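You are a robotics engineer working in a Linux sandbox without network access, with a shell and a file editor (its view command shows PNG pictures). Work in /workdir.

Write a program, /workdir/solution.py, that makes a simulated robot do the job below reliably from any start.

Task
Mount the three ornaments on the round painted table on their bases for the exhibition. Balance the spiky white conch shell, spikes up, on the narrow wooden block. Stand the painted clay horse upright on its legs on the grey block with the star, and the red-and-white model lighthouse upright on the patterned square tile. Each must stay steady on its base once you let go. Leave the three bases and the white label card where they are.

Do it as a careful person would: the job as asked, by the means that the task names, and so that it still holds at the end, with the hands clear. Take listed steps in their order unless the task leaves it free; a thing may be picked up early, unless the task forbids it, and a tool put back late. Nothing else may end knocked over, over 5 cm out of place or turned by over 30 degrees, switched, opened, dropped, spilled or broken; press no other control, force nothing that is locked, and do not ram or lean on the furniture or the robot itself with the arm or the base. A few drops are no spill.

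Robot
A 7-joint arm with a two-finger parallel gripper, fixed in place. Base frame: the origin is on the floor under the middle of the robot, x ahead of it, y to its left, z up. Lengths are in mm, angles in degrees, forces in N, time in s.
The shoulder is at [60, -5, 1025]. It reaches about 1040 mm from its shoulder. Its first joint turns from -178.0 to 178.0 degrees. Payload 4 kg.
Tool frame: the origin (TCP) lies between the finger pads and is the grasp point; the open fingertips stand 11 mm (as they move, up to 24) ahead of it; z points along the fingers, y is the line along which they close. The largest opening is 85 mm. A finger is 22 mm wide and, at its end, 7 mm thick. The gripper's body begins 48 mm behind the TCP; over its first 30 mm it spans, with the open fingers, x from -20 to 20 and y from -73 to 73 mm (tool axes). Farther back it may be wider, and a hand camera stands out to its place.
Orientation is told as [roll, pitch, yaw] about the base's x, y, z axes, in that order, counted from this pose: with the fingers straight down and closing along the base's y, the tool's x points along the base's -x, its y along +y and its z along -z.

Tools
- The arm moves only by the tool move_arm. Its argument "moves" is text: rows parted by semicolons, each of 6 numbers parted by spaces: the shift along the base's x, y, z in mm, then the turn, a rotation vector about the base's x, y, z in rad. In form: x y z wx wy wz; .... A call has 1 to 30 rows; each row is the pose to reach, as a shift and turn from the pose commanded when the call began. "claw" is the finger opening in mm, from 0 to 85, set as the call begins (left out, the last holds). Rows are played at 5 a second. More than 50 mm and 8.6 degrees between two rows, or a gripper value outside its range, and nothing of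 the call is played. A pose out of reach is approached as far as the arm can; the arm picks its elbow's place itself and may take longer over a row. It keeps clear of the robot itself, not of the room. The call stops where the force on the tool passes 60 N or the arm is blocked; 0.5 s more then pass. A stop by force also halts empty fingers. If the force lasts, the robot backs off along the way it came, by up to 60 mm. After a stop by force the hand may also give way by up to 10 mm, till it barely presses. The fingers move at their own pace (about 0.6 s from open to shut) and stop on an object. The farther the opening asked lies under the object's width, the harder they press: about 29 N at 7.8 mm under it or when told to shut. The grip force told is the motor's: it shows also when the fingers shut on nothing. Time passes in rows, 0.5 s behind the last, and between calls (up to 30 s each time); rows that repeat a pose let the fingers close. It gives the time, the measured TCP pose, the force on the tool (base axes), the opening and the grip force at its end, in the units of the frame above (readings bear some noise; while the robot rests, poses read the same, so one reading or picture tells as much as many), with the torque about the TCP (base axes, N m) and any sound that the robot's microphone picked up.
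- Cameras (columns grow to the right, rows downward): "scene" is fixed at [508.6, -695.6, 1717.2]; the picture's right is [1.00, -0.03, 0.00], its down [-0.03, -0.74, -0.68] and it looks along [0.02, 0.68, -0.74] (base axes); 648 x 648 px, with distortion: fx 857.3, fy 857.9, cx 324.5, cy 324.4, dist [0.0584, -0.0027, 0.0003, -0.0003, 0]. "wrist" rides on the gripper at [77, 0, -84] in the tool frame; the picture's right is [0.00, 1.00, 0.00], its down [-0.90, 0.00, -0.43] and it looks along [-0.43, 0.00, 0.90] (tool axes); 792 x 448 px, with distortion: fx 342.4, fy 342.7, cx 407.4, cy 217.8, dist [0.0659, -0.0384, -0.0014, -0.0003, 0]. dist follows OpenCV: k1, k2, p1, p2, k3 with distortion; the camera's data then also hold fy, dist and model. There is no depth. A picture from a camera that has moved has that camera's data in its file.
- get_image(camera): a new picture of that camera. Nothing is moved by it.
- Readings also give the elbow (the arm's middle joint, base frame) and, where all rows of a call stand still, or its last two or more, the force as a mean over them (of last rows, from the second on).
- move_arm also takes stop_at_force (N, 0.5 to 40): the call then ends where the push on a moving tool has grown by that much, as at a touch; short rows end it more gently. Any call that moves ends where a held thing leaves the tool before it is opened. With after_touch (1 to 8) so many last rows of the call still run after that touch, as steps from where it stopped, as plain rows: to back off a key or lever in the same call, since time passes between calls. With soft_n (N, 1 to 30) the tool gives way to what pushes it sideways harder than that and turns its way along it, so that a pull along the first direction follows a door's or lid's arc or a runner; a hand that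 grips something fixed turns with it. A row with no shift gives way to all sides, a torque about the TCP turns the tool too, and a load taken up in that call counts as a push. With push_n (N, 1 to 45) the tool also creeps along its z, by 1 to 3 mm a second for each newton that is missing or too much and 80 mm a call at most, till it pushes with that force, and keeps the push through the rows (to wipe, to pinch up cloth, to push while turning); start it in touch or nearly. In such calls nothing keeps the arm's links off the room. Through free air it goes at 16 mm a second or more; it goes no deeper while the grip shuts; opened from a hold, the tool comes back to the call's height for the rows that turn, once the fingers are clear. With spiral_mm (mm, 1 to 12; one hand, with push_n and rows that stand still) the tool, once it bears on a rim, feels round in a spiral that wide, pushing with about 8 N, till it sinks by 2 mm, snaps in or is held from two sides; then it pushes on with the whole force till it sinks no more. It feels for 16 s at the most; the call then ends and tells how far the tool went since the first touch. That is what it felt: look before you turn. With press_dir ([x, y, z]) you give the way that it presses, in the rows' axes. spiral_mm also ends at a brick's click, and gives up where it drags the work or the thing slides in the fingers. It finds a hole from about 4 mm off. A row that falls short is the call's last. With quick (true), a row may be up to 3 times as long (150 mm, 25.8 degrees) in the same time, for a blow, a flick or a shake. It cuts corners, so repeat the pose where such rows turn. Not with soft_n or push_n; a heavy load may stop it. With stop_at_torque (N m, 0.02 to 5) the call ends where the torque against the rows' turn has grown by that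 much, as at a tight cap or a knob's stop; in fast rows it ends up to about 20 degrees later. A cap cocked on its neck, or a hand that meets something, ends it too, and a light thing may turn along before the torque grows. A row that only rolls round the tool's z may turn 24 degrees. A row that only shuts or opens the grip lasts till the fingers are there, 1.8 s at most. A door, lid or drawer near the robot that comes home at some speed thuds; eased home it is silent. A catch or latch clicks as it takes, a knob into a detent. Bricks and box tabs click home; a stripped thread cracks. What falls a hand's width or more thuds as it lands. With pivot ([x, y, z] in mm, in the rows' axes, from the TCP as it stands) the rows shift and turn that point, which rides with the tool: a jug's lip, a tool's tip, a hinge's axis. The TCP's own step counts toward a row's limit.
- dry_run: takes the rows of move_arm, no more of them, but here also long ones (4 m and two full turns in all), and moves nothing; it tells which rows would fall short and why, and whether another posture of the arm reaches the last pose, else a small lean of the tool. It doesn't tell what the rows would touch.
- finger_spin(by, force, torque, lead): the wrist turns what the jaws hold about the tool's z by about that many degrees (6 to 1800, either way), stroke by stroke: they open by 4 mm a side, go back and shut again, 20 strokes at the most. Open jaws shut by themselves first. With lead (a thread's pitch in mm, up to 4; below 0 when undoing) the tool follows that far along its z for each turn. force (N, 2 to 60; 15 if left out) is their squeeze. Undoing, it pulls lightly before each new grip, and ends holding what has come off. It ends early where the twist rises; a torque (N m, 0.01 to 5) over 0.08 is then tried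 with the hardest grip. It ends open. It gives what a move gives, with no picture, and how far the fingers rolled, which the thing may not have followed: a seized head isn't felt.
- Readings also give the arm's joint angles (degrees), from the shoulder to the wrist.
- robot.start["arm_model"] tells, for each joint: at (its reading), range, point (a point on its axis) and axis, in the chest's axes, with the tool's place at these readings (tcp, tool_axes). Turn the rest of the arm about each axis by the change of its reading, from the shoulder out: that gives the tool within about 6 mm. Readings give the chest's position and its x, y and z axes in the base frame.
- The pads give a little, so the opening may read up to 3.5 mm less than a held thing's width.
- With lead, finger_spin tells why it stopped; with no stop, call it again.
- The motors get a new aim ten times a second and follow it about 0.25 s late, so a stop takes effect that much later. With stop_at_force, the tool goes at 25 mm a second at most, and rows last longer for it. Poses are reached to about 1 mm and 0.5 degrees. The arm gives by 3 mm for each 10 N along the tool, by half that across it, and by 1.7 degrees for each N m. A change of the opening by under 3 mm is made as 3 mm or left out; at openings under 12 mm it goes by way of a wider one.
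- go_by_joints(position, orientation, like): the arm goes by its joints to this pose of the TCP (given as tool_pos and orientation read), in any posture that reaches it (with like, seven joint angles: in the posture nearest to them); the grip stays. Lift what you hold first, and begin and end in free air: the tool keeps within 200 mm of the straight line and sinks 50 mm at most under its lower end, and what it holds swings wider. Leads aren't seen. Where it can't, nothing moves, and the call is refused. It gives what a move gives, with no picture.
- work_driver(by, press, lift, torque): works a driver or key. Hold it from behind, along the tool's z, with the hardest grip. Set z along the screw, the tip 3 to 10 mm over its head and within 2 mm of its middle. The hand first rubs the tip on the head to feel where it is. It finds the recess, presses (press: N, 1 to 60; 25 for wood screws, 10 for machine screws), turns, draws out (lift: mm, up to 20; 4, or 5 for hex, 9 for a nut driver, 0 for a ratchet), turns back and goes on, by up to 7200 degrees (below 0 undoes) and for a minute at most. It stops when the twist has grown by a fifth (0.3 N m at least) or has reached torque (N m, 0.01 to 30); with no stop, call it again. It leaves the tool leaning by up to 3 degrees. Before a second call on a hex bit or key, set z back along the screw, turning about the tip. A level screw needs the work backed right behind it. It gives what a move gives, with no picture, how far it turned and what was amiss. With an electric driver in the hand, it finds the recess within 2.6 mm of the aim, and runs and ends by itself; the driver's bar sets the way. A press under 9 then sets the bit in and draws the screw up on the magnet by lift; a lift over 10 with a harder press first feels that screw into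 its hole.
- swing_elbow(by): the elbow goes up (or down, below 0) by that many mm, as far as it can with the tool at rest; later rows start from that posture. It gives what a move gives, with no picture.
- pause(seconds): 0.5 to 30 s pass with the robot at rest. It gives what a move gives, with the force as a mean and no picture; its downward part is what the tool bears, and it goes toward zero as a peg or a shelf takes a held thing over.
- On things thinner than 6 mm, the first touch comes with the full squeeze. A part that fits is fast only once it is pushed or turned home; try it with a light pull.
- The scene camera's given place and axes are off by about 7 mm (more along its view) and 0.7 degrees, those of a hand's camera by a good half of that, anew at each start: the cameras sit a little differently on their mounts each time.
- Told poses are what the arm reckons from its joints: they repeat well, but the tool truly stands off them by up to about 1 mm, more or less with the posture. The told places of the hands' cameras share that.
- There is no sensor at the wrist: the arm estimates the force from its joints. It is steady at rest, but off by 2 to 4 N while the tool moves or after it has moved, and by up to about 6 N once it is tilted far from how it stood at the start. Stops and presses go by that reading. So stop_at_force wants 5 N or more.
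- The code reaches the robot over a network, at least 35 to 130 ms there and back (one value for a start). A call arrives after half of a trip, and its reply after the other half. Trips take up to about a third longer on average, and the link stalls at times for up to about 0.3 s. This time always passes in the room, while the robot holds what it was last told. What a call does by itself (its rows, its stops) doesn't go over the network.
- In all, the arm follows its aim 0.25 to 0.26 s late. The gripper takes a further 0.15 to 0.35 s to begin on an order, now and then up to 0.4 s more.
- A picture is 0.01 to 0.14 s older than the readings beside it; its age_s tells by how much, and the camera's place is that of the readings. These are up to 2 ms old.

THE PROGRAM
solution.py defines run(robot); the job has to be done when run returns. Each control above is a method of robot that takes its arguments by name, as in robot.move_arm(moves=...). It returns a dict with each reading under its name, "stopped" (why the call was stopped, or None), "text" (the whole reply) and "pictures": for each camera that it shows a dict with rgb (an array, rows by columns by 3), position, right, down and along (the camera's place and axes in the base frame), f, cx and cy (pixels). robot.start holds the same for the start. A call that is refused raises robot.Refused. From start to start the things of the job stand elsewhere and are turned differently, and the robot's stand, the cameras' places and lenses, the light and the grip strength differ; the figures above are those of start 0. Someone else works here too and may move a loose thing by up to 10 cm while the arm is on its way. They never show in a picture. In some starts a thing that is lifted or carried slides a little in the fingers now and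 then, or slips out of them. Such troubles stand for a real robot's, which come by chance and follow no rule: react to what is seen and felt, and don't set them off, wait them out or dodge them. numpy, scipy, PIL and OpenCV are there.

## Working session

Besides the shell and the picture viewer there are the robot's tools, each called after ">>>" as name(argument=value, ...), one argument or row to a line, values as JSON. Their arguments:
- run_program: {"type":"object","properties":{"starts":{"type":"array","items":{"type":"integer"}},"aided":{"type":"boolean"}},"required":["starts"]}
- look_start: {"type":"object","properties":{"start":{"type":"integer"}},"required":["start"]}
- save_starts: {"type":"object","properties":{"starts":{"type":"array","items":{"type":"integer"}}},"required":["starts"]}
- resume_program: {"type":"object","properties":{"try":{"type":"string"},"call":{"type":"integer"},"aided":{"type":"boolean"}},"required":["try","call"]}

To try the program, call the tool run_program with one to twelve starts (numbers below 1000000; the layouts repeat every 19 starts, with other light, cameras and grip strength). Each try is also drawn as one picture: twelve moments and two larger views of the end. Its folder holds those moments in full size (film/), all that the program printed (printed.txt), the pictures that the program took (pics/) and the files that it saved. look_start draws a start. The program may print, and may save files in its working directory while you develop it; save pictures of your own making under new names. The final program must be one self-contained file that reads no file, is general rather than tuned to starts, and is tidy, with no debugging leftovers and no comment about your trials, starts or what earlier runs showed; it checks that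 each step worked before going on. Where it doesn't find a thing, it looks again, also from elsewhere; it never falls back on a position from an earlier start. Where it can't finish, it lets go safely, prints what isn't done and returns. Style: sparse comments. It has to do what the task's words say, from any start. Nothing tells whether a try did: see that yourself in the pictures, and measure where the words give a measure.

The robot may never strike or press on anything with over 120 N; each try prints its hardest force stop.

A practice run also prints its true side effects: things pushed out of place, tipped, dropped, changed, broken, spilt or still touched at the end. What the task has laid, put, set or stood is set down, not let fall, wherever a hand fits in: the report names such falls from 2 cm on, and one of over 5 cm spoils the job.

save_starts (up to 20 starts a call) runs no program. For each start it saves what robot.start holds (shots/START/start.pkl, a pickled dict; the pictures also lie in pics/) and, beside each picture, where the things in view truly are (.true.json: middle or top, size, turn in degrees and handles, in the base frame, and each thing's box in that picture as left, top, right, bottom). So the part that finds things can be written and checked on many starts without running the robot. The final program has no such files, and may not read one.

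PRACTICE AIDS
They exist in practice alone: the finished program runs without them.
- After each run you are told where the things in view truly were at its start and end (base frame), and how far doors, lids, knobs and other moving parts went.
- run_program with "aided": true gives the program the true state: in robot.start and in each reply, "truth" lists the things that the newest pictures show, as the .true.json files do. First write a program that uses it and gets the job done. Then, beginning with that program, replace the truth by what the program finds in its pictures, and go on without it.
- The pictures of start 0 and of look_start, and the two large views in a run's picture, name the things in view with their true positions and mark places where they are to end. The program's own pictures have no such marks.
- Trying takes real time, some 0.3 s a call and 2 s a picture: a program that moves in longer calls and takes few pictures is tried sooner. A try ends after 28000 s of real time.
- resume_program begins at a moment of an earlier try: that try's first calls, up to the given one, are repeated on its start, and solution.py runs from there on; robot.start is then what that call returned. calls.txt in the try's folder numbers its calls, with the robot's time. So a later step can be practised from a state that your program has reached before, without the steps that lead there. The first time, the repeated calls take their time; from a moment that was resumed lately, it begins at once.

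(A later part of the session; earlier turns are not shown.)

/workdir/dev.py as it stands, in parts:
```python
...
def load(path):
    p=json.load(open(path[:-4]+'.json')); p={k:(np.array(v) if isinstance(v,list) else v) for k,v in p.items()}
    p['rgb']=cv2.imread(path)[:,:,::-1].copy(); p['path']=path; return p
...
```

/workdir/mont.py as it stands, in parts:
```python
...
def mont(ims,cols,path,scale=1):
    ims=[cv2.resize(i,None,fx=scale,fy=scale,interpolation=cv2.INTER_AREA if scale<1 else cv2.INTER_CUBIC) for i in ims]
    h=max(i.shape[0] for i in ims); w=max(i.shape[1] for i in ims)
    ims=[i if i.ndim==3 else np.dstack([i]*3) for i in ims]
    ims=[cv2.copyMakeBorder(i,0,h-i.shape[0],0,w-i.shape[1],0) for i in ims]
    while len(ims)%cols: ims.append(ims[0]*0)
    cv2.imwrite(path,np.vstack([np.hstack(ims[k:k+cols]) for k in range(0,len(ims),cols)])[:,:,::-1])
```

```bash
cd /workdir; ls; wc -l src/*.py
```

```text
armlib.py
cal.py
core.py
dev.py
elev.py
m0.npy
mont.py
pics
runs
shapefit.py
shots
solution.py
src
start0
t_table.py
v
  188 src/a_models.py
   81 src/b0_view.py
  269 total
```

```bash
cd /workdir; cat src/a_models.py src/b0_view.py
```

```text
"""Mounts the conch, the horse and the lighthouse on their bases.

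Things are found by fitting convex-part models to the wrist camera's pictures.
Lengths are in mm and angles in degrees; poses are 4 x 4 matrices in the base frame.
"""
import itertools

import cv2
import numpy as np
from scipy import ndimage
from scipy.spatial import ConvexHull
from scipy.spatial.transform import Rotation

TABLE_Z = 705.0
TABLE_RADIUS = 252.0
SHOULDER = np.array([60.0, -5.0, 1025.0])
UP = np.array([0.0, 0.0, 1.0])


# ---------------------------------------------------------------- geometry

def shift(*offset):
    pose = np.eye(4)
    pose[:3, 3] = np.hstack(offset)
    return pose


def turn(axis, degrees):
    pose = np.eye(4)
    pose[:3, :3] = Rotation.from_euler(axis, degrees, degrees=True).as_matrix()
    return pose


def carry(pose, points):
    return np.asarray(points, float) @ pose[:3, :3].T + pose[:3, 3]


def heading(degrees):
    return np.array([np.cos(np.radians(degrees)), np.sin(np.radians(degrees)), 0.0])


def bearing(vector):
    return np.degrees(np.arctan2(vector[1], vector[0]))


def wrap(degrees, period=360):
    return (degrees + period / 2) % period - period / 2


def tilt_of(pose):
    return np.degrees(np.arccos(np.clip(pose[2, 2], -1, 1)))


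def cone(start, end, start_radius, end_radius, sides=12):
    start, end = np.array(start, float), np.array(end, float)
    along = (end - start) / np.linalg.norm(end - start)
    across = np.cross([0, 1, 0], along)
    across /= np.linalg.norm(across)
    angles = np.arange(sides) * 2 * np.pi / sides
    ring = np.outer(np.cos(angles), across) + np.outer(np.sin(angles), np.cross(along, across))
    return np.vstack([start + start_radius * ring, end + end_radius * ring])


def drum(bottom, top, bottom_radius, top_radius):
    return cone((0, 0, bottom), (0, 0, top), bottom_radius, top_radius)


def egg(middle, radii):
    lon, lat = [a.ravel() for a in np.meshgrid(np.arange(16) * np.pi / 8, np.arange(-3, 4) * np.pi / 8)]
    ball = np.c_[np.cos(lon) * np.cos(lat), np.sin(lon) * np.cos(lat), np.sin(lat)]
    return np.vstack([ball, UP, -UP]) * radii + middle


def box(xs, ys, zs):
    return np.array(list(itertools.product(xs, ys, zs)), float)


def surface_points(corners, spacing):
    """Evenly spread points on the convex hull of the corners, and those corners."""
    points = [corners]
    for a, b, c in corners[ConvexHull(corners).simplices]:
        n = int(max(np.linalg.norm(e) for e in (b - a, c - a, c - b)) / spacing * 2) + 1
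        i, j = np.nonzero(np.add.outer(np.arange(n + 1), np.arange(n + 1)) <= n)
        points.append(a + np.outer(i / n, b - a) + np.outer(j / n, c - a))
    points = np.vstack(points)
    return points[np.unique(np.floor(points / spacing + 0.37), axis=0, return_index=True)[1]]


# ---------------------------------------------------------------- models

class Model:
    """A rigid thing made of painted convex parts, upright, with its foot at z = 0."""

    def __init__(self, name, parts, period=360, falls=()):
        self.name = name
        self.period = period
        self.paints = [paint for paint, _ in parts]
        self.parts = [corners for _, corners in parts]
        self.corners = np.vstack(self.parts)
        self.height = self.corners[:, 2].max()
        self.middle = UP * self.height / 2
        planes = [np.unique(ConvexHull(p).equations.round(4), axis=0) for p in self.parts]
        self.planes = np.vstack(planes).astype(np.float32)
        self.first_plane = np.cumsum([0] + [len(p) for p in planes[:-1]])
        skins = [surface_points(p, 6.0) for p in self.parts]
        skin, owner = np.vstack(skins), np.repeat(np.arange(len(skins)), [len(s) for s in skins])
        depth = np.maximum.reduceat(skin @ self.planes[:, :3].T + self.planes[:, 3], self.first_plane, axis=1)
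        outer = depth.min(axis=1) > -0.3
        self.skin, self.skin_part = skin[outer], owner[outer]
        self.falls = [self.resting(fall @ shift(-self.middle)) for fall in falls]

    def resting(self, pose, level=0.0):
        return shift(0, 0, level - carry(pose, self.corners)[:, 2].min()) @ pose

    def entries(self, eye, points):
        """Where each ray from the eye enters each part, in mm behind its point (inf: it misses)."""
        rays = (points - eye).astype(np.float32)
        slope = rays @ self.planes[:, :3].T
        room = -(self.planes[:, :3] @ eye.astype(np.float32) + self.planes[:, 3] + 0.3)
        cut = room / np.where(np.abs(slope) < 1e-6, 1e-6, slope)
        enter = np.maximum.reduceat(np.where(slope <= -1e-6, cut, -9), self.first_plane, axis=1)
        leave = np.minimum.reduceat(np.where(slope > -1e-6, cut, 9), self.first_plane, axis=1)
        return np.where(enter < leave, (enter - 1) * np.linalg.norm(rays, axis=1)[:, None], np.inf)


def conch_parts():
    parts = [("shell", egg((0, 0, 42), (46, 37, 34))), ("shell", egg((0, 0, 23), (55, 38, 23))),
             ("shell", cone((-36, -1, 41), (-76, -4, 36), 22, 3))]
    roots = (41, 45), (38, 59), (27, 69), (12, 75), (-5, 76), (-22, 72), (-34, 61)
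    tips = (73, 48), (65, 72), (46, 92), (19, 103), (-10, 105), (-37, 97), (-59, 80)
    return parts + [("shell", cone((x0, 2, z0), (x1, 7, z1), 8.6, 1.9, 6)) for (x0, z0), (x1, z1) in zip(roots, tips)]


def horse_parts():
    parts = [("dappled", egg((-4.5, 0, 55), (38.5, 17, 19.5))),
             ("orange", cone((24, 0, 56), (30, 0, 80), 13.2, 11.2)),
             ("white", cone((30, 0, 80), (34, 0, 98), 11.2, 9.6)),
             ("white", cone((33, 0, 99), (58, 0, 88), 9.8, 7.3)),
             ("dark", cone((12.3, 0, 70), (24.4, 0, 107.7), 5.3, 5.8)),
             ("dark", cone((-39.6, 0, 60), (-53.5, 0, 30), 5.4, 2.5))]
    for (hoof, hip), side in itertools.product([(-30.4, -26), (27, 22.5)], (1, -1)):
        knee = (hoof + 0.41 * (hip - hoof), 11.4 * side, 21)
        parts += [("orange", cone((hoof, 13.1 * side, 0.5), knee, 5, 7.6, 8)),
                  ("white", cone(knee, (hip, 8.9 * side, 51.5), 7.6, 11.3, 8))]
    return parts


def lighthouse_parts():
    levels = 9.5, 20.5, 40.5, 61, 81, 101.5
    radii = np.interp(levels, (9.5, 101.5), (21.2, 15.3))
    tower = [("red" if k % 2 else "white", drum(*levels[k:k + 2], *radii[k:k + 2])) for k in range(5)]
    return tower + [("white", drum(0, 9.5, 30, 30)), ("white", drum(101.5, 106, 21, 21)),
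                    ("yellow", drum(106, 121.5, 10.8, 10.8)), ("red", drum(121.5, 139.5, 16.8, 1))]


def lino_parts():
    ray = np.array([(x, y, z) for x, y in ((-6.5, 0), (6.5, 0), (0, 28), (0, -28)) for z in (15.5, 16.5)])
    star = [("dark", carry(turn("z", angle), ray)) for angle in (0, 60, 120)]
    return star + [("wood", box((-45, 45), (-35, 35), (0, 13))), ("grey", box((-45, 45), (-35, 35), (13, 16)))]


def hand_parts(opening):
    """The gripper, its camera and the wrist as convex parts in the tool frame."""
    pad = opening / 2
    ahead = np.sqrt(57.2 ** 2 - (pad - 5.1) ** 2) - 43.3
    parts = []
    for side in (1, -1):
        outline = [(pad + 7, ahead - 10), (pad + 17, ahead - 13), (pad + 32, ahead - 38), (70, -92), (25, -92)]
        link = [(pad + 14, ahead - 32), (pad + 1, ahead - 27), (6, -80), (20, -80)]
        parts += [box((-11, 11), (side * pad, side * (pad + 8)), (ahead - 27, ahead + 11)),
                  np.array([(x, side * y, z) for y, z in outline for x in (-15, 15)]),
                  np.array([(x, side * y, z) for y, z in link for x in (-20, 20)])]
    return parts + [box((-20, 20), (-38, 38), (-48, -80)), drum(-76, -230, 39, 42),
                    box((-56, -30), (-22, 22), (-76, -122)), box((60, 100), (-17, 17), (-75, -112)),
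                    box((30, 70), (-10, 10), (-93, -122)), box((30, 82), (-47, 47), (-125, -175))]


CONCH = Model("conch shell", conch_parts(), falls=[turn("x", 115), turn("x", -115)])
HORSE = Model("clay horse", horse_parts(), falls=[turn("x", 92), turn("x", -92)])
LIGHTHOUSE = Model("lighthouse", lighthouse_parts(), period=0, falls=[turn("y", 95)])
BLOCK = Model("wooden block", [("wood", box((-70, 70), (-30, 30), (0, 24)))], period=180)
LINO = Model("grey block", lino_parts(), period=180)
TILE = Model("tile", [("brown", box((-40, 40), (-40, 40), (0, 7.5))),
                      ("pattern", box((-38, 38), (-38, 38), (7, 8)))], period=90)
LABEL = Model("label card", [("card", np.vstack([box((-38, 38), (-16, 16), (0,)), box((-38, 38), (0,), (38,))]))],
              period=180)
BASE_OF = {CONCH: BLOCK, HORSE: LINO, LIGHTHOUSE: TILE}
THINGS = [LIGHTHOUSE, HORSE, CONCH, LINO, BLOCK, TILE, LABEL]


# ---------------------------------------------------------------- pictures

def sample(image, pixels):
    pixels = np.asarray(pixels, np.float32)
    return cv2.remap(image, pixels[..., 0], pixels[..., 1], cv2.INTER_LINEAR)


class View:
    """A picture with its camera; the mount is the camera's shift and turn off its told place."""

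    def __init__(self, picture, mount=np.zeros(6)):
        self.rgb = np.ascontiguousarray(picture["rgb"])
        self.size = np.array(self.rgb.shape[1::-1])
        self.told_eye = np.array(picture["position"], float)
        u, _, vt = np.linalg.svd(np.array([picture[k] for k in ("right", "down", "along")], float).T)
        self.told_axes = u @ vt
        self.focal = np.array([picture["f"], picture.get("fy", picture["f"])])
        self.principal = np.array([picture["cx"], picture["cy"]])
        self.distortion = np.array(picture.get("dist", np.zeros(5)), float)
        self.free = np.zeros(self.rgb.shape[:2], np.uint8)
        self.free[4:-4, 4:-4] = 1
        self.remount(mount)

    def remount(self, mount):
        self.eye = self.told_eye + self.told_axes @ mount[:3]
        self.axes = self.told_axes @ Rotation.from_rotvec(mount[3:]).as_matrix()

    def project(self, points):
        local = (points - self.eye) @ self.axes
        depth = np.maximum(local[..., 2], 5.0)
        x, y = local[..., 0] / depth, local[..., 1] / depth
        k1, k2, p1, p2 = self.distortion[:4]
        r2 = np.minimum(x * x + y * y, 2.2)
        gain = 1 + k1 * r2 + k2 * r2 * r2
        bent = x * gain + 2 * p1 * x * y + p2 * (r2 + 2 * x * x), y * gain + p1 * (r2 + 2 * y * y) + 2 * p2 * x * y
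        return np.stack(bent, axis=-1) * self.focal + self.principal

    def plan_pixels(self, middle, half, cell, z):
        """Pixels of a level square grid: rows run along y, columns along x."""
        steps = np.arange(-half, half + cell / 2, cell)
        return self.project(np.stack(np.broadcast_arrays(middle[0] + steps, middle[1] + steps[:, None], z), axis=-1))

    def look_up(self, image, pixels):
        cells = np.clip(np.rint(pixels), 0, self.size - 1).astype(int)
        return image[cells[..., 1], cells[..., 0]]

    def blank_out(self, mask, parts, margin):
        for corners in parts:
            outline = cv2.convexHull(np.clip(self.project(corners), -4000, 4000).astype(np.int32))
            cv2.fillConvexPoly(mask, outline, 0)
            cv2.polylines(mask, [outline], True, 0, 2 * margin)


def find_table(views):
    """The middle of the round table, by the step from its pale top to its rim, or None."""
    middle, half, cell = np.array([620.0, 40.0]), 600, 3.0
    angles = np.radians(np.arange(0, 360, 4))
    steps = np.arange(-half, half + cell / 2, cell)
    reach = int((TABLE_RADIUS + 20) / cell) + 1
    size = len(steps) - 2 * reach
    votes, counts = np.zeros((size, size)), np.zeros((size, size))
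    for view in views:
        pixels = view.plan_pixels(middle, half, cell, TABLE_Z)
        paleness = cv2.GaussianBlur(np.log(sample(view.rgb[..., 2], pixels) + np.float32(20)), (0, 0), 1.2)
        seen = view.look_up(view.free, pixels)
        for angle in angles:
            cuts = []
            for radius in (TABLE_RADIUS - 40, TABLE_RADIUS - 14, TABLE_RADIUS + 18):
                x, y = reach + np.rint(radius / cell * np.array([np.cos(angle), np.sin(angle)])).astype(int)
                cuts.append(np.s_[y:y + size, x:x + size])
            inner, edge, outer = [paleness[cut] for cut in cuts]
            valid = seen[cuts[0]] & seen[cuts[2]]
            votes += valid * np.clip((edge - outer - np.abs(inner - edge)) / 0.25, -0.3, 1)
            counts += valid
    votes = cv2.GaussianBlur(votes / (counts + 30), (0, 0), 3)
    y, x = np.unravel_index(votes.argmax(), votes.shape)
    if votes[y, x] < 0.3:
        return None
    return np.r_[middle + steps[[x + reach, y + reach]], TABLE_Z]
```

```bash
cd /workdir; cat cal.py shapefit.py dev.py mont.py armlib.py
```

```text
import cv2,numpy as np
from scipy.spatial.transform import Rotation as Rot
from scipy.optimize import least_squares
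TABLE_Z=705.
class View:
    def __init__(s,pic,mount=None):
        s.rgb=pic['rgb']; s.pos0=np.array(pic['position'],float)
        u,_,vt=np.linalg.svd(np.array([pic['right'],pic['down'],pic['along']],float).T); s.axes0=u@vt
        s.f=np.array([pic['f'],pic.get('fy',pic['f'])]); s.c=np.array([pic['cx'],pic['cy']]); s.dist=np.array(pic.get('dist',np.zeros(5)),float)
        s.correct(np.zeros(6) if mount is None else mount)
    def correct(s,m):
        s.pos=s.pos0+s.axes0@m[:3]; s.axes=s.axes0@Rot.from_rotvec(m[3:]).as_matrix()
    def project(s,X):
        q=(X-s.pos)@s.axes; z=np.maximum(q[...,2],1.); x,y=q[...,0]/z,q[...,1]/z
        k1,k2,p1,p2,_=s.dist; r2=np.minimum(x*x+y*y,2.2); k=1+k1*r2+k2*r2*r2
        return np.stack([x*k+2*p1*x*y+p2*(r2+2*x*x),y*k+p1*(r2+2*y*y)+2*p2*x*y],-1)*s.f+s.c
    def rays(s,uv):
        K=np.array([[s.f[0],0,s.c[0]],[0,s.f[1],s.c[1]],[0,0,1]])
        n=cv2.undistortPoints(np.asarray(uv,float).reshape(-1,1,2),K,s.dist).reshape(-1,2)
        return np.c_[n,np.ones(len(n))]@s.axes.T
    def on_plane(s,uv,z):
        d=s.rays(uv); return s.pos+d*((z-s.pos[2])/d[:,2:])
    def plan(s,img,centre,half,res,z):
        g=np.arange(-half,half+res/2,res); X=np.stack(np.broadcast_arrays(centre[0]+g[None],centre[1]+g[:,None],z),-1)
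        uv=s.project(X).astype(np.float32)
        return cv2.remap(img,uv[...,0],uv[...,1],cv2.INTER_LINEAR),uv
def calibrate(views,centre,mount=np.zeros(6),verbose=False):
    H=230; tracks=[]
    plans=[]
    for v in views:
        v.correct(mount)
        im,uv=v.plan(v.rgb,centre,H,1.,TABLE_Z); plans.append((cv2.GaussianBlur(im.astype(np.float32),(0,0),1.),uv))
    for i,(a,ua) in enumerate(plans):
        ok=(a.max(2)>110).astype(np.uint8); ok=cv2.erode(ok,np.ones((25,25)),borderValue=0)
        pts=cv2.goodFeaturesToTrack(a[...,0]-a[...,2]+.5*a[...,1],120,.01,12,mask=ok,blockSize=9)
        for j in ((i+1)%len(views),(i+2)%len(views)):
            b,ub=plans[j]
            for x,y in pts.reshape(-1,2).astype(int):
                r,m=11,12
                if min(x,y)<r+m or max(x,y)>2*H-r-m: continue
                sc=cv2.matchTemplate(b[y-r-m:y+r+m+1,x-r-m:x+r+m+1],a[y-r:y+r+1,x-r:x+r+1],cv2.TM_CCOEFF_NORMED)
                _,best,_,(px,py)=cv2.minMaxLoc(sc)
                if best<.9 or min(px,py)==0 or max(px,py)==2*m: continue
                sub=lambda l,c,r:(l-r)/(2*(l-2*c+r)-1e-9)
                q=np.array([x+px-m+sub(*sc[py,px-1:px+2]),y+py-m+sub(*sc[py-1:py+2,px])])
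                Xb=np.r_[centre+q-H,TABLE_Z]; Xa=np.r_[centre+[x-H,y-H],TABLE_Z]
                tracks.append((i,j,(Xa-views[i].pos)@views[i].axes,(Xb-views[j].pos)@views[j].axes))
    I=np.array([t[:2] for t in tracks]); D=np.array([t[2:] for t in tracks])
    A=np.array([v.axes0 for v in views])[I]; P=np.array([v.pos0 for v in views])[I]
    def res(m):
        d=np.einsum('nkij,nkj->nki',A,D@Rot.from_rotvec(m[3:]).as_matrix().T); p=P+A@m[:3]
        X=p+d*((TABLE_Z-p[...,2:])/d[...,2:])
        return (X[:,0,:2]-X[:,1,:2])*(340/(p[...,2].mean(1,keepdims=True)-TABLE_Z))
    m=np.array(mount); sig=np.array([2.5,2.5,2.5,.005,.005,.005])
    for sc in (8,4,2,1,1,.7,.7,.7):
        r=res(m); w=np.repeat(1/(1+(r*r).sum(1)/sc**2)**2,2)*.2
        J=np.stack([(res(m+e*sig*.01)-r).ravel()/.01 for e in np.eye(6)],1)
        m=m-sig*np.linalg.solve(J.T@(J*w[:,None])+np.eye(6),J.T@(w*r.ravel())+m/sig)
    r=np.linalg.norm(res(m),axis=1)
    if verbose: print(len(r),np.percentile(r,[25,50,75]).round(2),m[:3].round(2),np.degrees(m[3:]).round(3))
    for v in views: v.correct(m)
    return m
from dev import *; from cal import *
from scipy.spatial import ConvexHull
import sys,pickle
np.set_printoptions(suppress=True,precision=1,linewidth=150)
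def cone(a,b,ra,rb,n=12):
    a,b=np.array(a,float),np.array(b,float); w=(b-a)/np.linalg.norm(b-a); u=np.cross([0,1,0.01],w); u/=np.linalg.norm(u)
    t=np.arange(n)*2*np.pi/n; ring=np.outer(np.cos(t),u)+np.outer(np.sin(t),np.cross(w,u))
    return np.r_[a+ra*ring,b+rb*ring]
def egg(c,r):
    t,p=np.meshgrid(np.arange(16)*np.pi/8,np.arange(-3,4)*np.pi/8)
    v=np.c_[(np.cos(t)*np.cos(p)).ravel(),(np.sin(t)*np.cos(p)).ravel(),np.sin(p).ravel()]
    return np.r_[v,[[0,0,1],[0,0,-1]]]*r+c
def horse(p):
    parts=[egg((p[0],0,p[1]),p[2:5])]
    for x0,x1 in (p[5:7],p[7:9]):
        for s in (1,-1): parts.append(cone((x0,s*p[9],0),(x1,s*p[10],p[11]),p[12],p[13]))
    for k in (14,20,26,32): parts.append(cone((p[k],0,p[k+1]),(p[k+2],0,p[k+3]),p[k+4],p[k+5]))
    return parts
H0=[-14,56,38,19,19, -42,-39,15,12,11,11,50,5,10, 15,55,21,98,13,9.5, 24,97,47,87,9,6, 0,70,12,108,5,5, -52,58,-66,30,5,2.5]
def light(p):
    return [cone((0,0,0),(0,0,p[0]),p[1],p[1]),cone((0,0,p[0]),(0,0,p[2]),p[3],p[4]),cone((0,0,p[2]),(0,0,p[5]),p[6],p[6]),cone((0,0,p[5]),(0,0,p[7]),p[8],p[8]),cone((0,0,p[7]),(0,0,p[9]),p[10],1)]
L0=[10,28,99,21,15,103,20,118,11,136,17]
def conch(p):
    parts=[egg(p[0:3],p[3:6]),egg(p[6:9],p[9:12]),cone(p[12:15],p[15:18],p[18],p[19])]
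    for k in range(7):
        q=p[22+5*k:27+5*k]; parts.append(cone((q[0],q[2],q[1]),(q[3],q[2]+p[57],q[4]),p[20],p[21],6))
    return parts
C0=[0,0,42,46,34,34, 0,0,20,54,38,20, -35,-3,42,-75,-5,38,20,2, 8,1.5]
for (x,z),(X,Z) in zip([(42,45),(37,59),(26,68),(12,73),(-6,74),(-21,70),(-33,62)],[(74,47),(64,72),(45,91),(19,103),(-10,105),(-37,96.5),(-59,79)]): C0+=[x,z,5,X,Z]
C0+=[2.5]
def planes(v):
    e=ConvexHull(v).equations; return e[np.unique(e.round(4),axis=0,return_index=True)[1]]
def hits(eqs,o,X):
    d=X-o; L=np.linalg.norm(d,axis=1); out=[]
    for e in eqs:
        den=d@e[:,:3].T; num=-(e[:,:3]@o+e[:,3]+.3); t=num/np.where(abs(den)<1e-9,1e-9,den)
        t0=np.where(den<0,t,-9).max(1); t1=np.where(den>=0,t,9).min(1); out.append(np.where(t0<t1,t0,np.inf))
    return np.array(out)
def contour(v,parts,eqs,step=3):
    I=[];off=0
    for k,P in enumerate(parts):
        uv=v.project(P); h=cv2.convexHull(uv.astype(np.float32),returnPoints=False).ravel()
        a,b=h,np.roll(h,-1); d=uv[b]-uv[a]; l=np.linalg.norm(d,axis=1)+1e-9; cum=np.r_[0,np.cumsum(l)]
        s=np.arange(step/2,cum[-1],step); j=np.searchsorted(cum,s)-1
        I.append(np.c_[a[j]+off,b[j]+off,(s-cum[j])/l[j],d[j,1]/l[j],-d[j,0]/l[j],np.full(len(j),k)]); off+=len(P)
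    I=np.vstack(I); A=np.vstack(parts); pt=lambda A,I:A[I[:,0].astype(int)]*(1-I[:,2:3])+A[I[:,1].astype(int)]*I[:,2:3]
    t=hits(eqs,v.pos,pt(A,I)); t[I[:,5].astype(int),np.arange(len(I))]=np.inf
    I=I[t.min(0)>1]; uv=v.project(pt(A,I)); I=I[(uv>8).all(1)&(uv[:,0]<784)&(uv[:,1]<440)&~((uv[:,1]>275)&(abs(uv[:,0]-405)>115))]
    return I,pt
def profile(v,uv,n,R):
    d=np.arange(-R-1,R+1.1,.5); g=(uv[:,None]+n[:,None]*d[:,None]).astype(np.float32)
    s=cv2.remap(v.sm,g[...,0],g[...,1],cv2.INTER_LINEAR); return d[2:-2],np.linalg.norm(s[:,4:]-s[:,:-4],axis=2)
def fit(fn,p0,c,yaw,views,name):
    R=Rot.from_euler('z',yaw,degrees=True).as_matrix(); p0=np.array(p0,float); p=p0.copy()
    W=lambda p:[q@R.T+np.r_[c,705] for q in fn(p)]
    sh=np.zeros((len(views),2))
    for it,sg in enumerate([4,4,3,3,3,2.5,2.5,2,2,2,1.5,1.5,1.5,1.5]):
        parts=W(p); eqs=[planes(q) for q in parts]; A=np.vstack(parts); dA=[np.vstack(W(p+e*.1)) for e in np.eye(len(p))]
        JJ=[];rr=[];ww=[]
        for k,v in enumerate(views):
            I,pt=contour(v,parts,eqs); uv=v.project(pt(A,I)); n=I[:,3:5]
            if len(I)<10: continue
            d,g=profile(v,uv+sh[k],n,10); g=(g/(g+15))**4*np.exp(-d**2/2/sg**2); w=g.sum(1)/np.exp(-d**2/2/sg**2).sum(); r=(g@d)/g.sum(1)
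            J=np.stack([((v.project(pt(a,I))-uv)*n).sum(1)/.1 for a in dA],1); Js=np.zeros((len(I),len(views),2)); Js[:,k]=n
            JJ.append(np.c_[J,Js.reshape(len(I),-1)]); rr.append(r*1.5); ww.append(np.sqrt(w))
        J=np.vstack(JJ); r=np.concatenate(rr); w=np.concatenate(ww); lam=np.r_[np.full(len(p),.3),np.full(sh.size,8.)]
        dx=np.linalg.solve(J.T@(J*w[:,None])+np.diag(lam),J.T@(w*r)-lam*np.r_[p-p0,sh.ravel()]); p+=dx[:len(p)]; sh+=dx[len(p):].reshape(-1,2)
    print(name,list(map(float,p.round(1))),'shift rms',sh.std().round(2)); A=np.vstack(fn(p)); print(A.min(0),A.max(0))
    parts=W(p); eqs=[planes(q) for q in parts]; A=np.vstack(parts); ims=[]
    for k,v in enumerate(views):
        I,pt=contour(v,parts,eqs); uv=v.project(pt(A,I))+sh[k]; c0=v.project(np.r_[c,760]); h=150*150/np.linalg.norm(v.pos-np.r_[c,760])*1.3; s=150/h
        M=np.array([[s,0,150-s*c0[0]],[0,s,150-s*c0[1]]]); im=cv2.warpAffine(v.rgb,M,(300,300),flags=cv2.INTER_CUBIC)
        for u in uv@M[:,:2].T+M[:,2]: cv2.circle(im,tuple(np.round(u).astype(int)),0,(0,200,0),1)
        ims.append(im[::-1,::-1])
    return ims
if __name__=='__main__':
    m=np.load('m0.npy'); V3=[View(p,m) for p in pics('runs/003_start0')]; V4=[View(p,m) for p in pics('runs/004_start0')]
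    for v in V3+V4: v.sm=cv2.GaussianBlur(v.rgb.astype(np.float32),(0,0),.8)
    a=fit(horse,H0,(610,199),-168,V4[1:9]+V3[19:23],'horse'); b=fit(light,L0,(511,40),135,V4[9:14]+V3[7:11],'light'); c=fit(conch,C0,(585,-60),180,V3[7:19]+V4[14:16],'conch')
    mont([a[i] for i in (0,2,3,5,6)]+[b[3]]+[c[i] for i in (3,5,9,11,12,10)],6,'v/a.png')
import json,glob,cv2,numpy as np
from mont import mont
def load(path):
    p=json.load(open(path[:-4]+'.json')); p={k:(np.array(v) if isinstance(v,list) else v) for k,v in p.items()}
    p['rgb']=cv2.imread(path)[:,:,::-1].copy(); p['path']=path; return p
def pics(run,cam='wrist'): return [load(f) for f in sorted(glob.glob(f'{run}/pics/*_{cam}.png'))]
def proj(p,X):
    d=np.asarray(X,float)-p['position']; z=d@p['along']; x=d@p['right']/z; y=d@p['down']/z
    k1,k2,p1,p2,k3=p['dist']; r2=x*x+y*y; s=1+k1*r2+k2*r2*r2
    return np.stack([p['f']*(x*s+2*p1*x*y+p2*(r2+2*x*x))+p['cx'],p['fy']*(y*s+p1*(r2+2*y*y)+2*p2*x*y)+p['cy']],-1)
def crop(p,c,h=110):
    u,v=proj(p,c); return cv2.getRectSubPix(p['rgb'],(2*h,2*h),(float(u),float(v)))
import sys,cv2,numpy as np
def mont(ims,cols,path,scale=1):
    ims=[cv2.resize(i,None,fx=scale,fy=scale,interpolation=cv2.INTER_AREA if scale<1 else cv2.INTER_CUBIC) for i in ims]
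    h=max(i.shape[0] for i in ims); w=max(i.shape[1] for i in ims)
    ims=[i if i.ndim==3 else np.dstack([i]*3) for i in ims]
    ims=[cv2.copyMakeBorder(i,0,h-i.shape[0],0,w-i.shape[1],0) for i in ims]
    while len(ims)%cols: ims.append(ims[0]*0)
    cv2.imwrite(path,np.vstack([np.hstack(ims[k:k+cols]) for k in range(0,len(ims),cols)])[:,:,::-1])
import numpy as np, pickle, time
from scipy.spatial.transform import Rotation as Rot
R0=np.diag([-1.,1,-1])
def rot(rpy): return Rot.from_euler('xyz',rpy,degrees=True).as_matrix()@R0
class Arm:
    def __init__(s,robot):
        s.r=robot; s.last=robot.start; s.yaw=0.; s.pitch=0.
    @property
    def p(s): return np.array(s.last['tool_pos'],float)
    @property
    def R(s): return rot(s.last['orientation'])
    def go(s,p,yaw=None,pitch=None,step=45,hold=1,**kw):
        yaw=s.yaw if yaw is None else yaw; pitch=s.pitch if pitch is None else pitch
        d=np.array(p,float)-s.p
        n=int(max(1,np.ceil(np.linalg.norm(d)/step),np.ceil((abs(yaw-s.yaw)+abs(pitch-s.pitch))/7.5)))
        if n>28:
            s.go(s.p+d/2,(yaw+s.yaw)/2,(pitch+s.pitch)/2,step,0,**kw); return s.go(p,yaw,pitch,step,hold,**kw)
        rows=[np.r_[d*k/n,Rot.from_matrix(rot([0,s.pitch+(pitch-s.pitch)*k/n,s.yaw+(yaw-s.yaw)*k/n])@s.R.T).as_rotvec()] for k in range(1,n+1)]
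        if abs(yaw-s.yaw)>150:
            s.go(s.p+d/2,(yaw+s.yaw)/2,(pitch+s.pitch)/2,step,0,**kw); return s.go(p,yaw,pitch,step,hold,**kw)
        rows+=[rows[-1]]*hold
        s.last=s.r.move_arm(moves=';'.join(' '.join('%.4f'%v for v in r) for r in rows),**kw)
        s.yaw=yaw+(s.last['orientation'][2]-yaw+180)%360-180; s.pitch=s.last['orientation'][1]
        L=s.last
        print(L['t'],np.round(p,1),yaw,pitch,'->',L['tool_pos'],L['orientation'],'F',L['contact_force'],L['ft_torque'],'w',L['width'],L['grasp_force'],'J',L['joint angles'],L['elbow'],L['stopped'],[l for l in L['text'].split('\n') if 'reach' in l or 'sound' in l or 'hear' in l])
        return s.last
```

```bash
cd /workdir; python -c "
import pickle,numpy as np
for s in range(19):
    d=pickle.load(open(f'shots/{s}/start.pkl','rb'))
    print(s,d['tool_pos'],d['orientation'],d['joint angles'],d['elbow'],d.get('chest position'))
d=pickle.load(open('shots/0/start.pkl','rb'))
print(d.keys()); print(d['arm_model']); print(d['text'][:1500])
"; cat t_table.py; cat solution.py | tail -50; ls runs
```

```text
0 [426.4, 171.8, 1030.3] [0.0, 0.0, 0.0] [-2.9, 18.2, -37.5, 91.8, 11.4, 73.9, 143.6] [187.2, -12.8, 1426.0] [0.0, 0.0, 1024.7]
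1 [533.2, -104.5, 993.5] [0.0, 0.0, 0.0] [11.3, 29.0, 38.4, 83.1, -18.3, 74.2, -151.5] [264.9, 34.1, 1390.9] [0.1, 0.0, 1024.8]
2 [525.7, 137.2, 1010.4] [0.0, 0.0, 0.0] [-11.0, 33.1, -47.3, 78.7, 24.2, 78.5, 143.6] [280.1, -49.9, 1380.0] [-0.0, 0.0, 1024.7]
3 [471.1, 228.0, 1030.7] [0.0, 0.0, 0.0] [13.3, 25.1, -24.3, 79.6, 10.3, 77.6, 142.2] [233.1, 35.0, 1407.0] [-0.0, 0.0, 1024.7]
4 [390.5, -242.0, 991.5] [0.0, 0.0, 0.0] [-20.0, 17.1, 21.6, 97.5, -6.7, 66.6, -136.6] [176.1, -49.1, 1426.1] [-0.1, 0.0, 1024.7]
5 [465.4, 281.2, 992.4] [0.1, 0.0, -0.1] [25.5, 28.4, -14.6, 80.1, 7.2, 72.4, 139.3] [242.0, 80.0, 1396.0] [0.1, -0.1, 1024.7]
6 [543.5, 4.9, 964.1] [0.1, 0.0, -0.1] [-32.1, 39.7, -58.2, 84.3, 34.2, 75.0, 151.0] [280.1, -147.9, 1352.1] [0.0, 0.1, 1024.8]
7 [387.9, 279.6, 1026.7] [0.0, 0.0, -0.1] [32.1, 18.5, -11.4, 88.2, 3.7, 73.6, 136.0] [175.1, 66.0, 1423.9] [0.2, -0.0, 1025.0]
8 [410.4, -305.4, 952.9] [0.0, 0.0, 0.0] [-34.7, 25.9, 9.6, 91.0, -4.7, 63.6, -134.5] [209.1, -109.9, 1402.9] [-0.1, 0.2, 1024.7]
9 [382.5, -171.3, 959.3] [0.0, 0.0, 0.0] [1.3, 14.8, 36.7, 109.3, -10.2, 59.2, -140.3] [170.9, -3.9, 1431.2] [0.1, -0.1, 1024.8]
10 [284.4, 361.6, 1039.6] [0.0, 0.0, 0.0] [58.5, 16.7, 0.7, 87.8, -0.2, 75.5, 122.2] [128.1, 100.0, 1428.2] [0.1, -0.1, 1024.9]
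11 [521.5, -153.6, 947.3] [-0.1, -0.1, 0.0] [7.1, 32.6, 41.2, 88.1, -22.5, 67.8, -141.8] [288.9, 21.1, 1376.9] [-0.1, 0.1, 1024.8]
12 [349.1, -297.0, 973.3] [0.0, 0.0, -0.1] [-45.0, 18.5, 1.2, 98.2, -0.4, 63.4, -133.7] [150.2, -98.0, 1424.1] [-0.1, 0.0, 1024.8]
13 [306.2, 218.0, 1022.1] [0.0, 0.0, 0.0] [32.3, 5.2, -9.9, 105.8, 1.0, 69.1, 137.5] [94.1, 15.0, 1443.9] [0.1, 0.1, 1024.7]
14 [543.3, -13.4, 1012.0] [0.0, 0.0, 0.0] [-32.1, 35.1, -54.2, 78.8, 28.3, 80.2, 158.3] [256.9, -133.0, 1372.1] [0.0, -0.1, 1024.8]
15 [435.6, 146.8, 1036.5] [0.0, 0.0, -0.1] [-15.8, 21.2, -51.9, 90.9, 17.0, 76.2, 141.6] [200.2, -48.0, 1419.0] [-0.1, 0.1, 1024.9]
16 [383.3, 253.8, 1006.4] [0.0, 0.0, 0.0] [25.1, 17.3, -17.0, 94.3, 5.3, 69.2, 136.7] [174.1, 47.2, 1427.1] [-0.1, 0.0, 1024.6]
17 [443.5, 223.8, 953.8] [0.0, 0.0, 0.0] [10.0, 26.5, -29.4, 93.9, 14.2, 63.4, 136.7] [243.0, 26.1, 1403.0] [-0.0, -0.1, 1024.8]
18 [465.1, 172.0, 986.0] [0.0, 0.0, 0.0] [-4.9, 26.5, -41.3, 90.9, 18.3, 69.5, 140.0] [243.0, -23.1, 1402.9] [0.0, 0.2, 1025.0]
dict_keys(['stopped', 'text', 't', 'tool_pos', 'orientation', 'contact_force', 'ft_torque', 'width', 'grasp_force', 'joint angles', 'elbow', 'chest position', 'chest axes', 'pictures', 'arm_model'])
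{'at': [-2.85, 18.18, -37.49, 91.83, 11.39, 73.87, 143.55], 'range': [[-175.0, 175.0], [-126.0, 126.0], [-175.0, 175.0], [2.0, 145.0], [-175.0, 175.0], [-117.0, 117.0], [-175.0, 175.0]], 'point': [[60.0, 0.0, -128.4], [59.7, -5.4, 0.0], [125.0, -15.0, 199.9], [187.1, -13.0, 401.0], [344.8, 111.1, 344.3], [426.5, 171.7, 314.9], [426.4, 171.9, 147.4]], 'axis': [[0.0, 0.0, 1.0], [0.0498, 0.9988, 0.0], [-0.3116, 0.0155, -0.9501], [-0.538, 0.8213, 0.1899], [-0.7729, -0.5705, 0.2777], [-0.5938, 0.8046, 0.0002], [-0.0001, -0.0002, 1.0]], 'slides': [False, False, False, False, False, False, False], 'tcp': [426.5, 171.9, 5.4], 'tool_axes': [[-1.0, 0.0003, -0.0001], [0.0003, 1.0, 0.0002], [0.0001, 0.0002, -1.0]]}
t: 0.0
tool_pos: [426.4, 171.8, 1030.3]
orientation: [0.0, 0.0, 0.0]
contact_force: [0.0, 0.0, 0.0]
ft_torque: [0.0, 0.0, 0.0]
width: 85.1
grasp_force: 0.1
joint angles: [-2.9, 18.2, -37.5, 91.8, 11.4, 73.9, 143.6]
elbow: [187.2, -12.8, 1426.0]
chest position: [0.0, 0.0, 1024.7]
chest axes: [[1.0, -0.0004, 0.0], [0.0004, 1.0, 0.0], [0.0, 0.0, 1.0]]
from core import *
import pickle,json,time
BOT={0:(685,60),1:(585,160),2:(685,60),3:(585,110),4:(635,110),5:(635,60),6:(535,110),7:(685,160),8:(585,10),9:(685,110),10:(585,160),11:(635,160),12:(535,10),13:(635,-40),14:(585,60),15:(535,110),16:(735,110),17:(635,10),18:(685,110)}
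if __name__=='__main__':
  for i in range(19):
    s=pickle.load(open(f'shots/{i}/start.pkl','rb')); V=[View(p) for p in s['pictures'].values()]
    t=time.time(); print(i,*[(lambda c:None if c is None else c[:2]-BOT[i])(find_table(v)) for v in (V,V[:1],V[1:])],round(time.time()-t,2))
  for m in THINGS: print(m.name,len(m.skin),len(m.planes))
            votes += valid * np.clip((edge - outer - np.abs(inner - edge)) / 0.25, -0.3, 1)
            counts += valid
    votes = cv2.GaussianBlur(votes / (counts + 30), (0, 0), 3)
    y, x = np.unravel_index(votes.argmax(), votes.shape)
    if votes[y, x] < 0.3:
        return None
    return np.r_[middle + steps[[x + reach, y + reach]], TABLE_Z]
import numpy as np, pickle, time
from scipy.spatial.transform import Rotation as Rot
R0=np.diag([-1.,1,-1])
def rot(rpy): return Rot.from_euler('xyz',rpy,degrees=True).as_matrix()@R0
class Arm:
    def __init__(s,robot):
        s.r=robot; s.last=robot.start; s.yaw=0.; s.pitch=0.
    @property
    def p(s): return np.array(s.last['tool_pos'],float)
    @property
    def R(s): return rot(s.last['orientation'])
    def go(s,p,yaw=None,pitch=None,step=45,hold=1,**kw):
        yaw=s.yaw if yaw is None else yaw; pitch=s.pitch if pitch is None else pitch
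        d=np.array(p,float)-s.p
        n=int(max(1,np.ceil(np.linalg.norm(d)/step),np.ceil((abs(yaw-s.yaw)+abs(pitch-s.pitch))/7.5)))
        if n>28:
            s.go(s.p+d/2,(yaw+s.yaw)/2,(pitch+s.pitch)/2,step,0,**kw); return s.go(p,yaw,pitch,step,hold,**kw)
        rows=[np.r_[d*k/n,Rot.from_matrix(rot([0,s.pitch+(pitch-s.pitch)*k/n,s.yaw+(yaw-s.yaw)*k/n])@s.R.T).as_rotvec()] for k in range(1,n+1)]
        if abs(yaw-s.yaw)>150:
            s.go(s.p+d/2,(yaw+s.yaw)/2,(pitch+s.pitch)/2,step,0,**kw); return s.go(p,yaw,pitch,step,hold,**kw)
        rows+=[rows[-1]]*hold
        s.last=s.r.move_arm(moves=';'.join(' '.join('%.4f'%v for v in r) for r in rows),**kw)
        s.yaw=yaw+(s.last['orientation'][2]-yaw+180)%360-180; s.pitch=s.last['orientation'][1]
        L=s.last
        if L["stopped"] or "reach" in L["text"]: print(L["text"])
        return s.last
def run(robot):
    a=Arm(robot); shots=[]
    C=find_table([View(p) for p in robot.start['pictures'].values()]); az=bearing(C-SHOULDER)
    def shot(tag):
        r=robot.get_image(camera='wrist'); shots.append(dict(tag=tag,pic=r['pictures']['wrist'],truth=r['truth'],pos=a.last['tool_pos'],ori=a.last['orientation'],width=a.last['width'],C=C))
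        return r['truth']
    T={}
    for yaw,back in ((-30,130),(-110,100),(-190,50),(-280,100)):
        p=C-heading(az+yaw)*back+UP*275
        r=np.linalg.norm((p-SHOULDER)[:2])
        if r>660: p[:2]=SHOULDER[:2]+(p-SHOULDER)[:2]*660/r
        a.go(p,az+yaw,0,hold=2); T.update({t['name']:t for t in shot('survey')})
    for n in ('conch shell','clay horse','small model lighthouse'):
        t=T[n]; y=t['yaw'] if n[0]=='c' else az-180
        y=az-180+wrap(y-az+180,180)
        a.go(np.r_[t['centre'][:2],875],y,0,hold=2); shot(n)
    pickle.dump(shots,open('shots.pkl','wb'))
002_start0
003_start0
004_start0
005_start3
006_start3
007_start2
008_start1
008_start10
008_start11
008_start13
008_start15
008_start16
008_start18
008_start2
008_start4
008_start5
008_start7
008_start8
```

```bash
cd /workdir
python -c "
import pickle,numpy as np
from mont import mont
ims=[]
for s in (2,7,15,16):
    S=pickle.load(open(f'runs/008_start{s}/shots.pkl','rb'))
    ims+=[S[k]['pic']['rgb'] for k in (0,2,4)]
mont(ims,3,'v/a.png',.65)
print(S[0]['truth'])
"
```

```text
[{'name': 'clay horse', 'centre': [580.0, 172.0, 760.0], 'size': [98.0, 38.0, 110.0], 'yaw': -98.0, 'tilt': 0, 'foot_top_z': [705.0, 815.0]}, {'name': 'lino block', 'centre': [772.0, 71.0, 713.0], 'size': [70.0, 90.0, 16.0], 'yaw': 10.0, 'tilt': 0, 'foot_top_z': [705.0, 721.0]}, {'name': 'small model lighthouse', 'centre': [664.0, 79.0, 772.0], 'size': [58.0, 58.0, 135.0], 'yaw': 10.0, 'tilt': 0, 'foot_top_z': [705.0, 840.0]}, {'name': 'painted tile', 'centre': [764.0, 212.0, 709.0], 'size': [80.0, 80.0, 8.0], 'yaw': 97.0, 'tilt': 0, 'foot_top_z': [705.0, 713.0]}, {'name': 'conch shell', 'centre': [635.0, -10.0, 757.0], 'size': [148.0, 76.0, 104.0], 'yaw': 180.0, 'tilt': 0, 'foot_top_z': [705.0, 809.0]}, {'name': 'wooden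 plaque', 'centre': [897.0, 43.0, 717.0], 'size': [60.0, 140.0, 24.0], 'yaw': -42.0, 'tilt': 0, 'foot_top_z': [705.0, 729.0]}, {'name': 'exhibit label', 'centre': [890.0, 170.0, 724.0], 'size': [76.0, 32.0, 38.0], 'yaw': -110.0, 'tilt': 0, 'foot_top_z': [705.0, 743.0]}, {'name': 'near radiator valve', 'centre': [1025.0, 314.0, 1036.0], 'handles': [[1025.0, 314.0, 1040.0]], 'moves': 'turns', 'axis': [0.0, 0.0, 1.0], 'pivot': [1025.0, 314.0, 1060.0], 'now': 0.0, 'shut_open': [0.0, 180.0]}]
```

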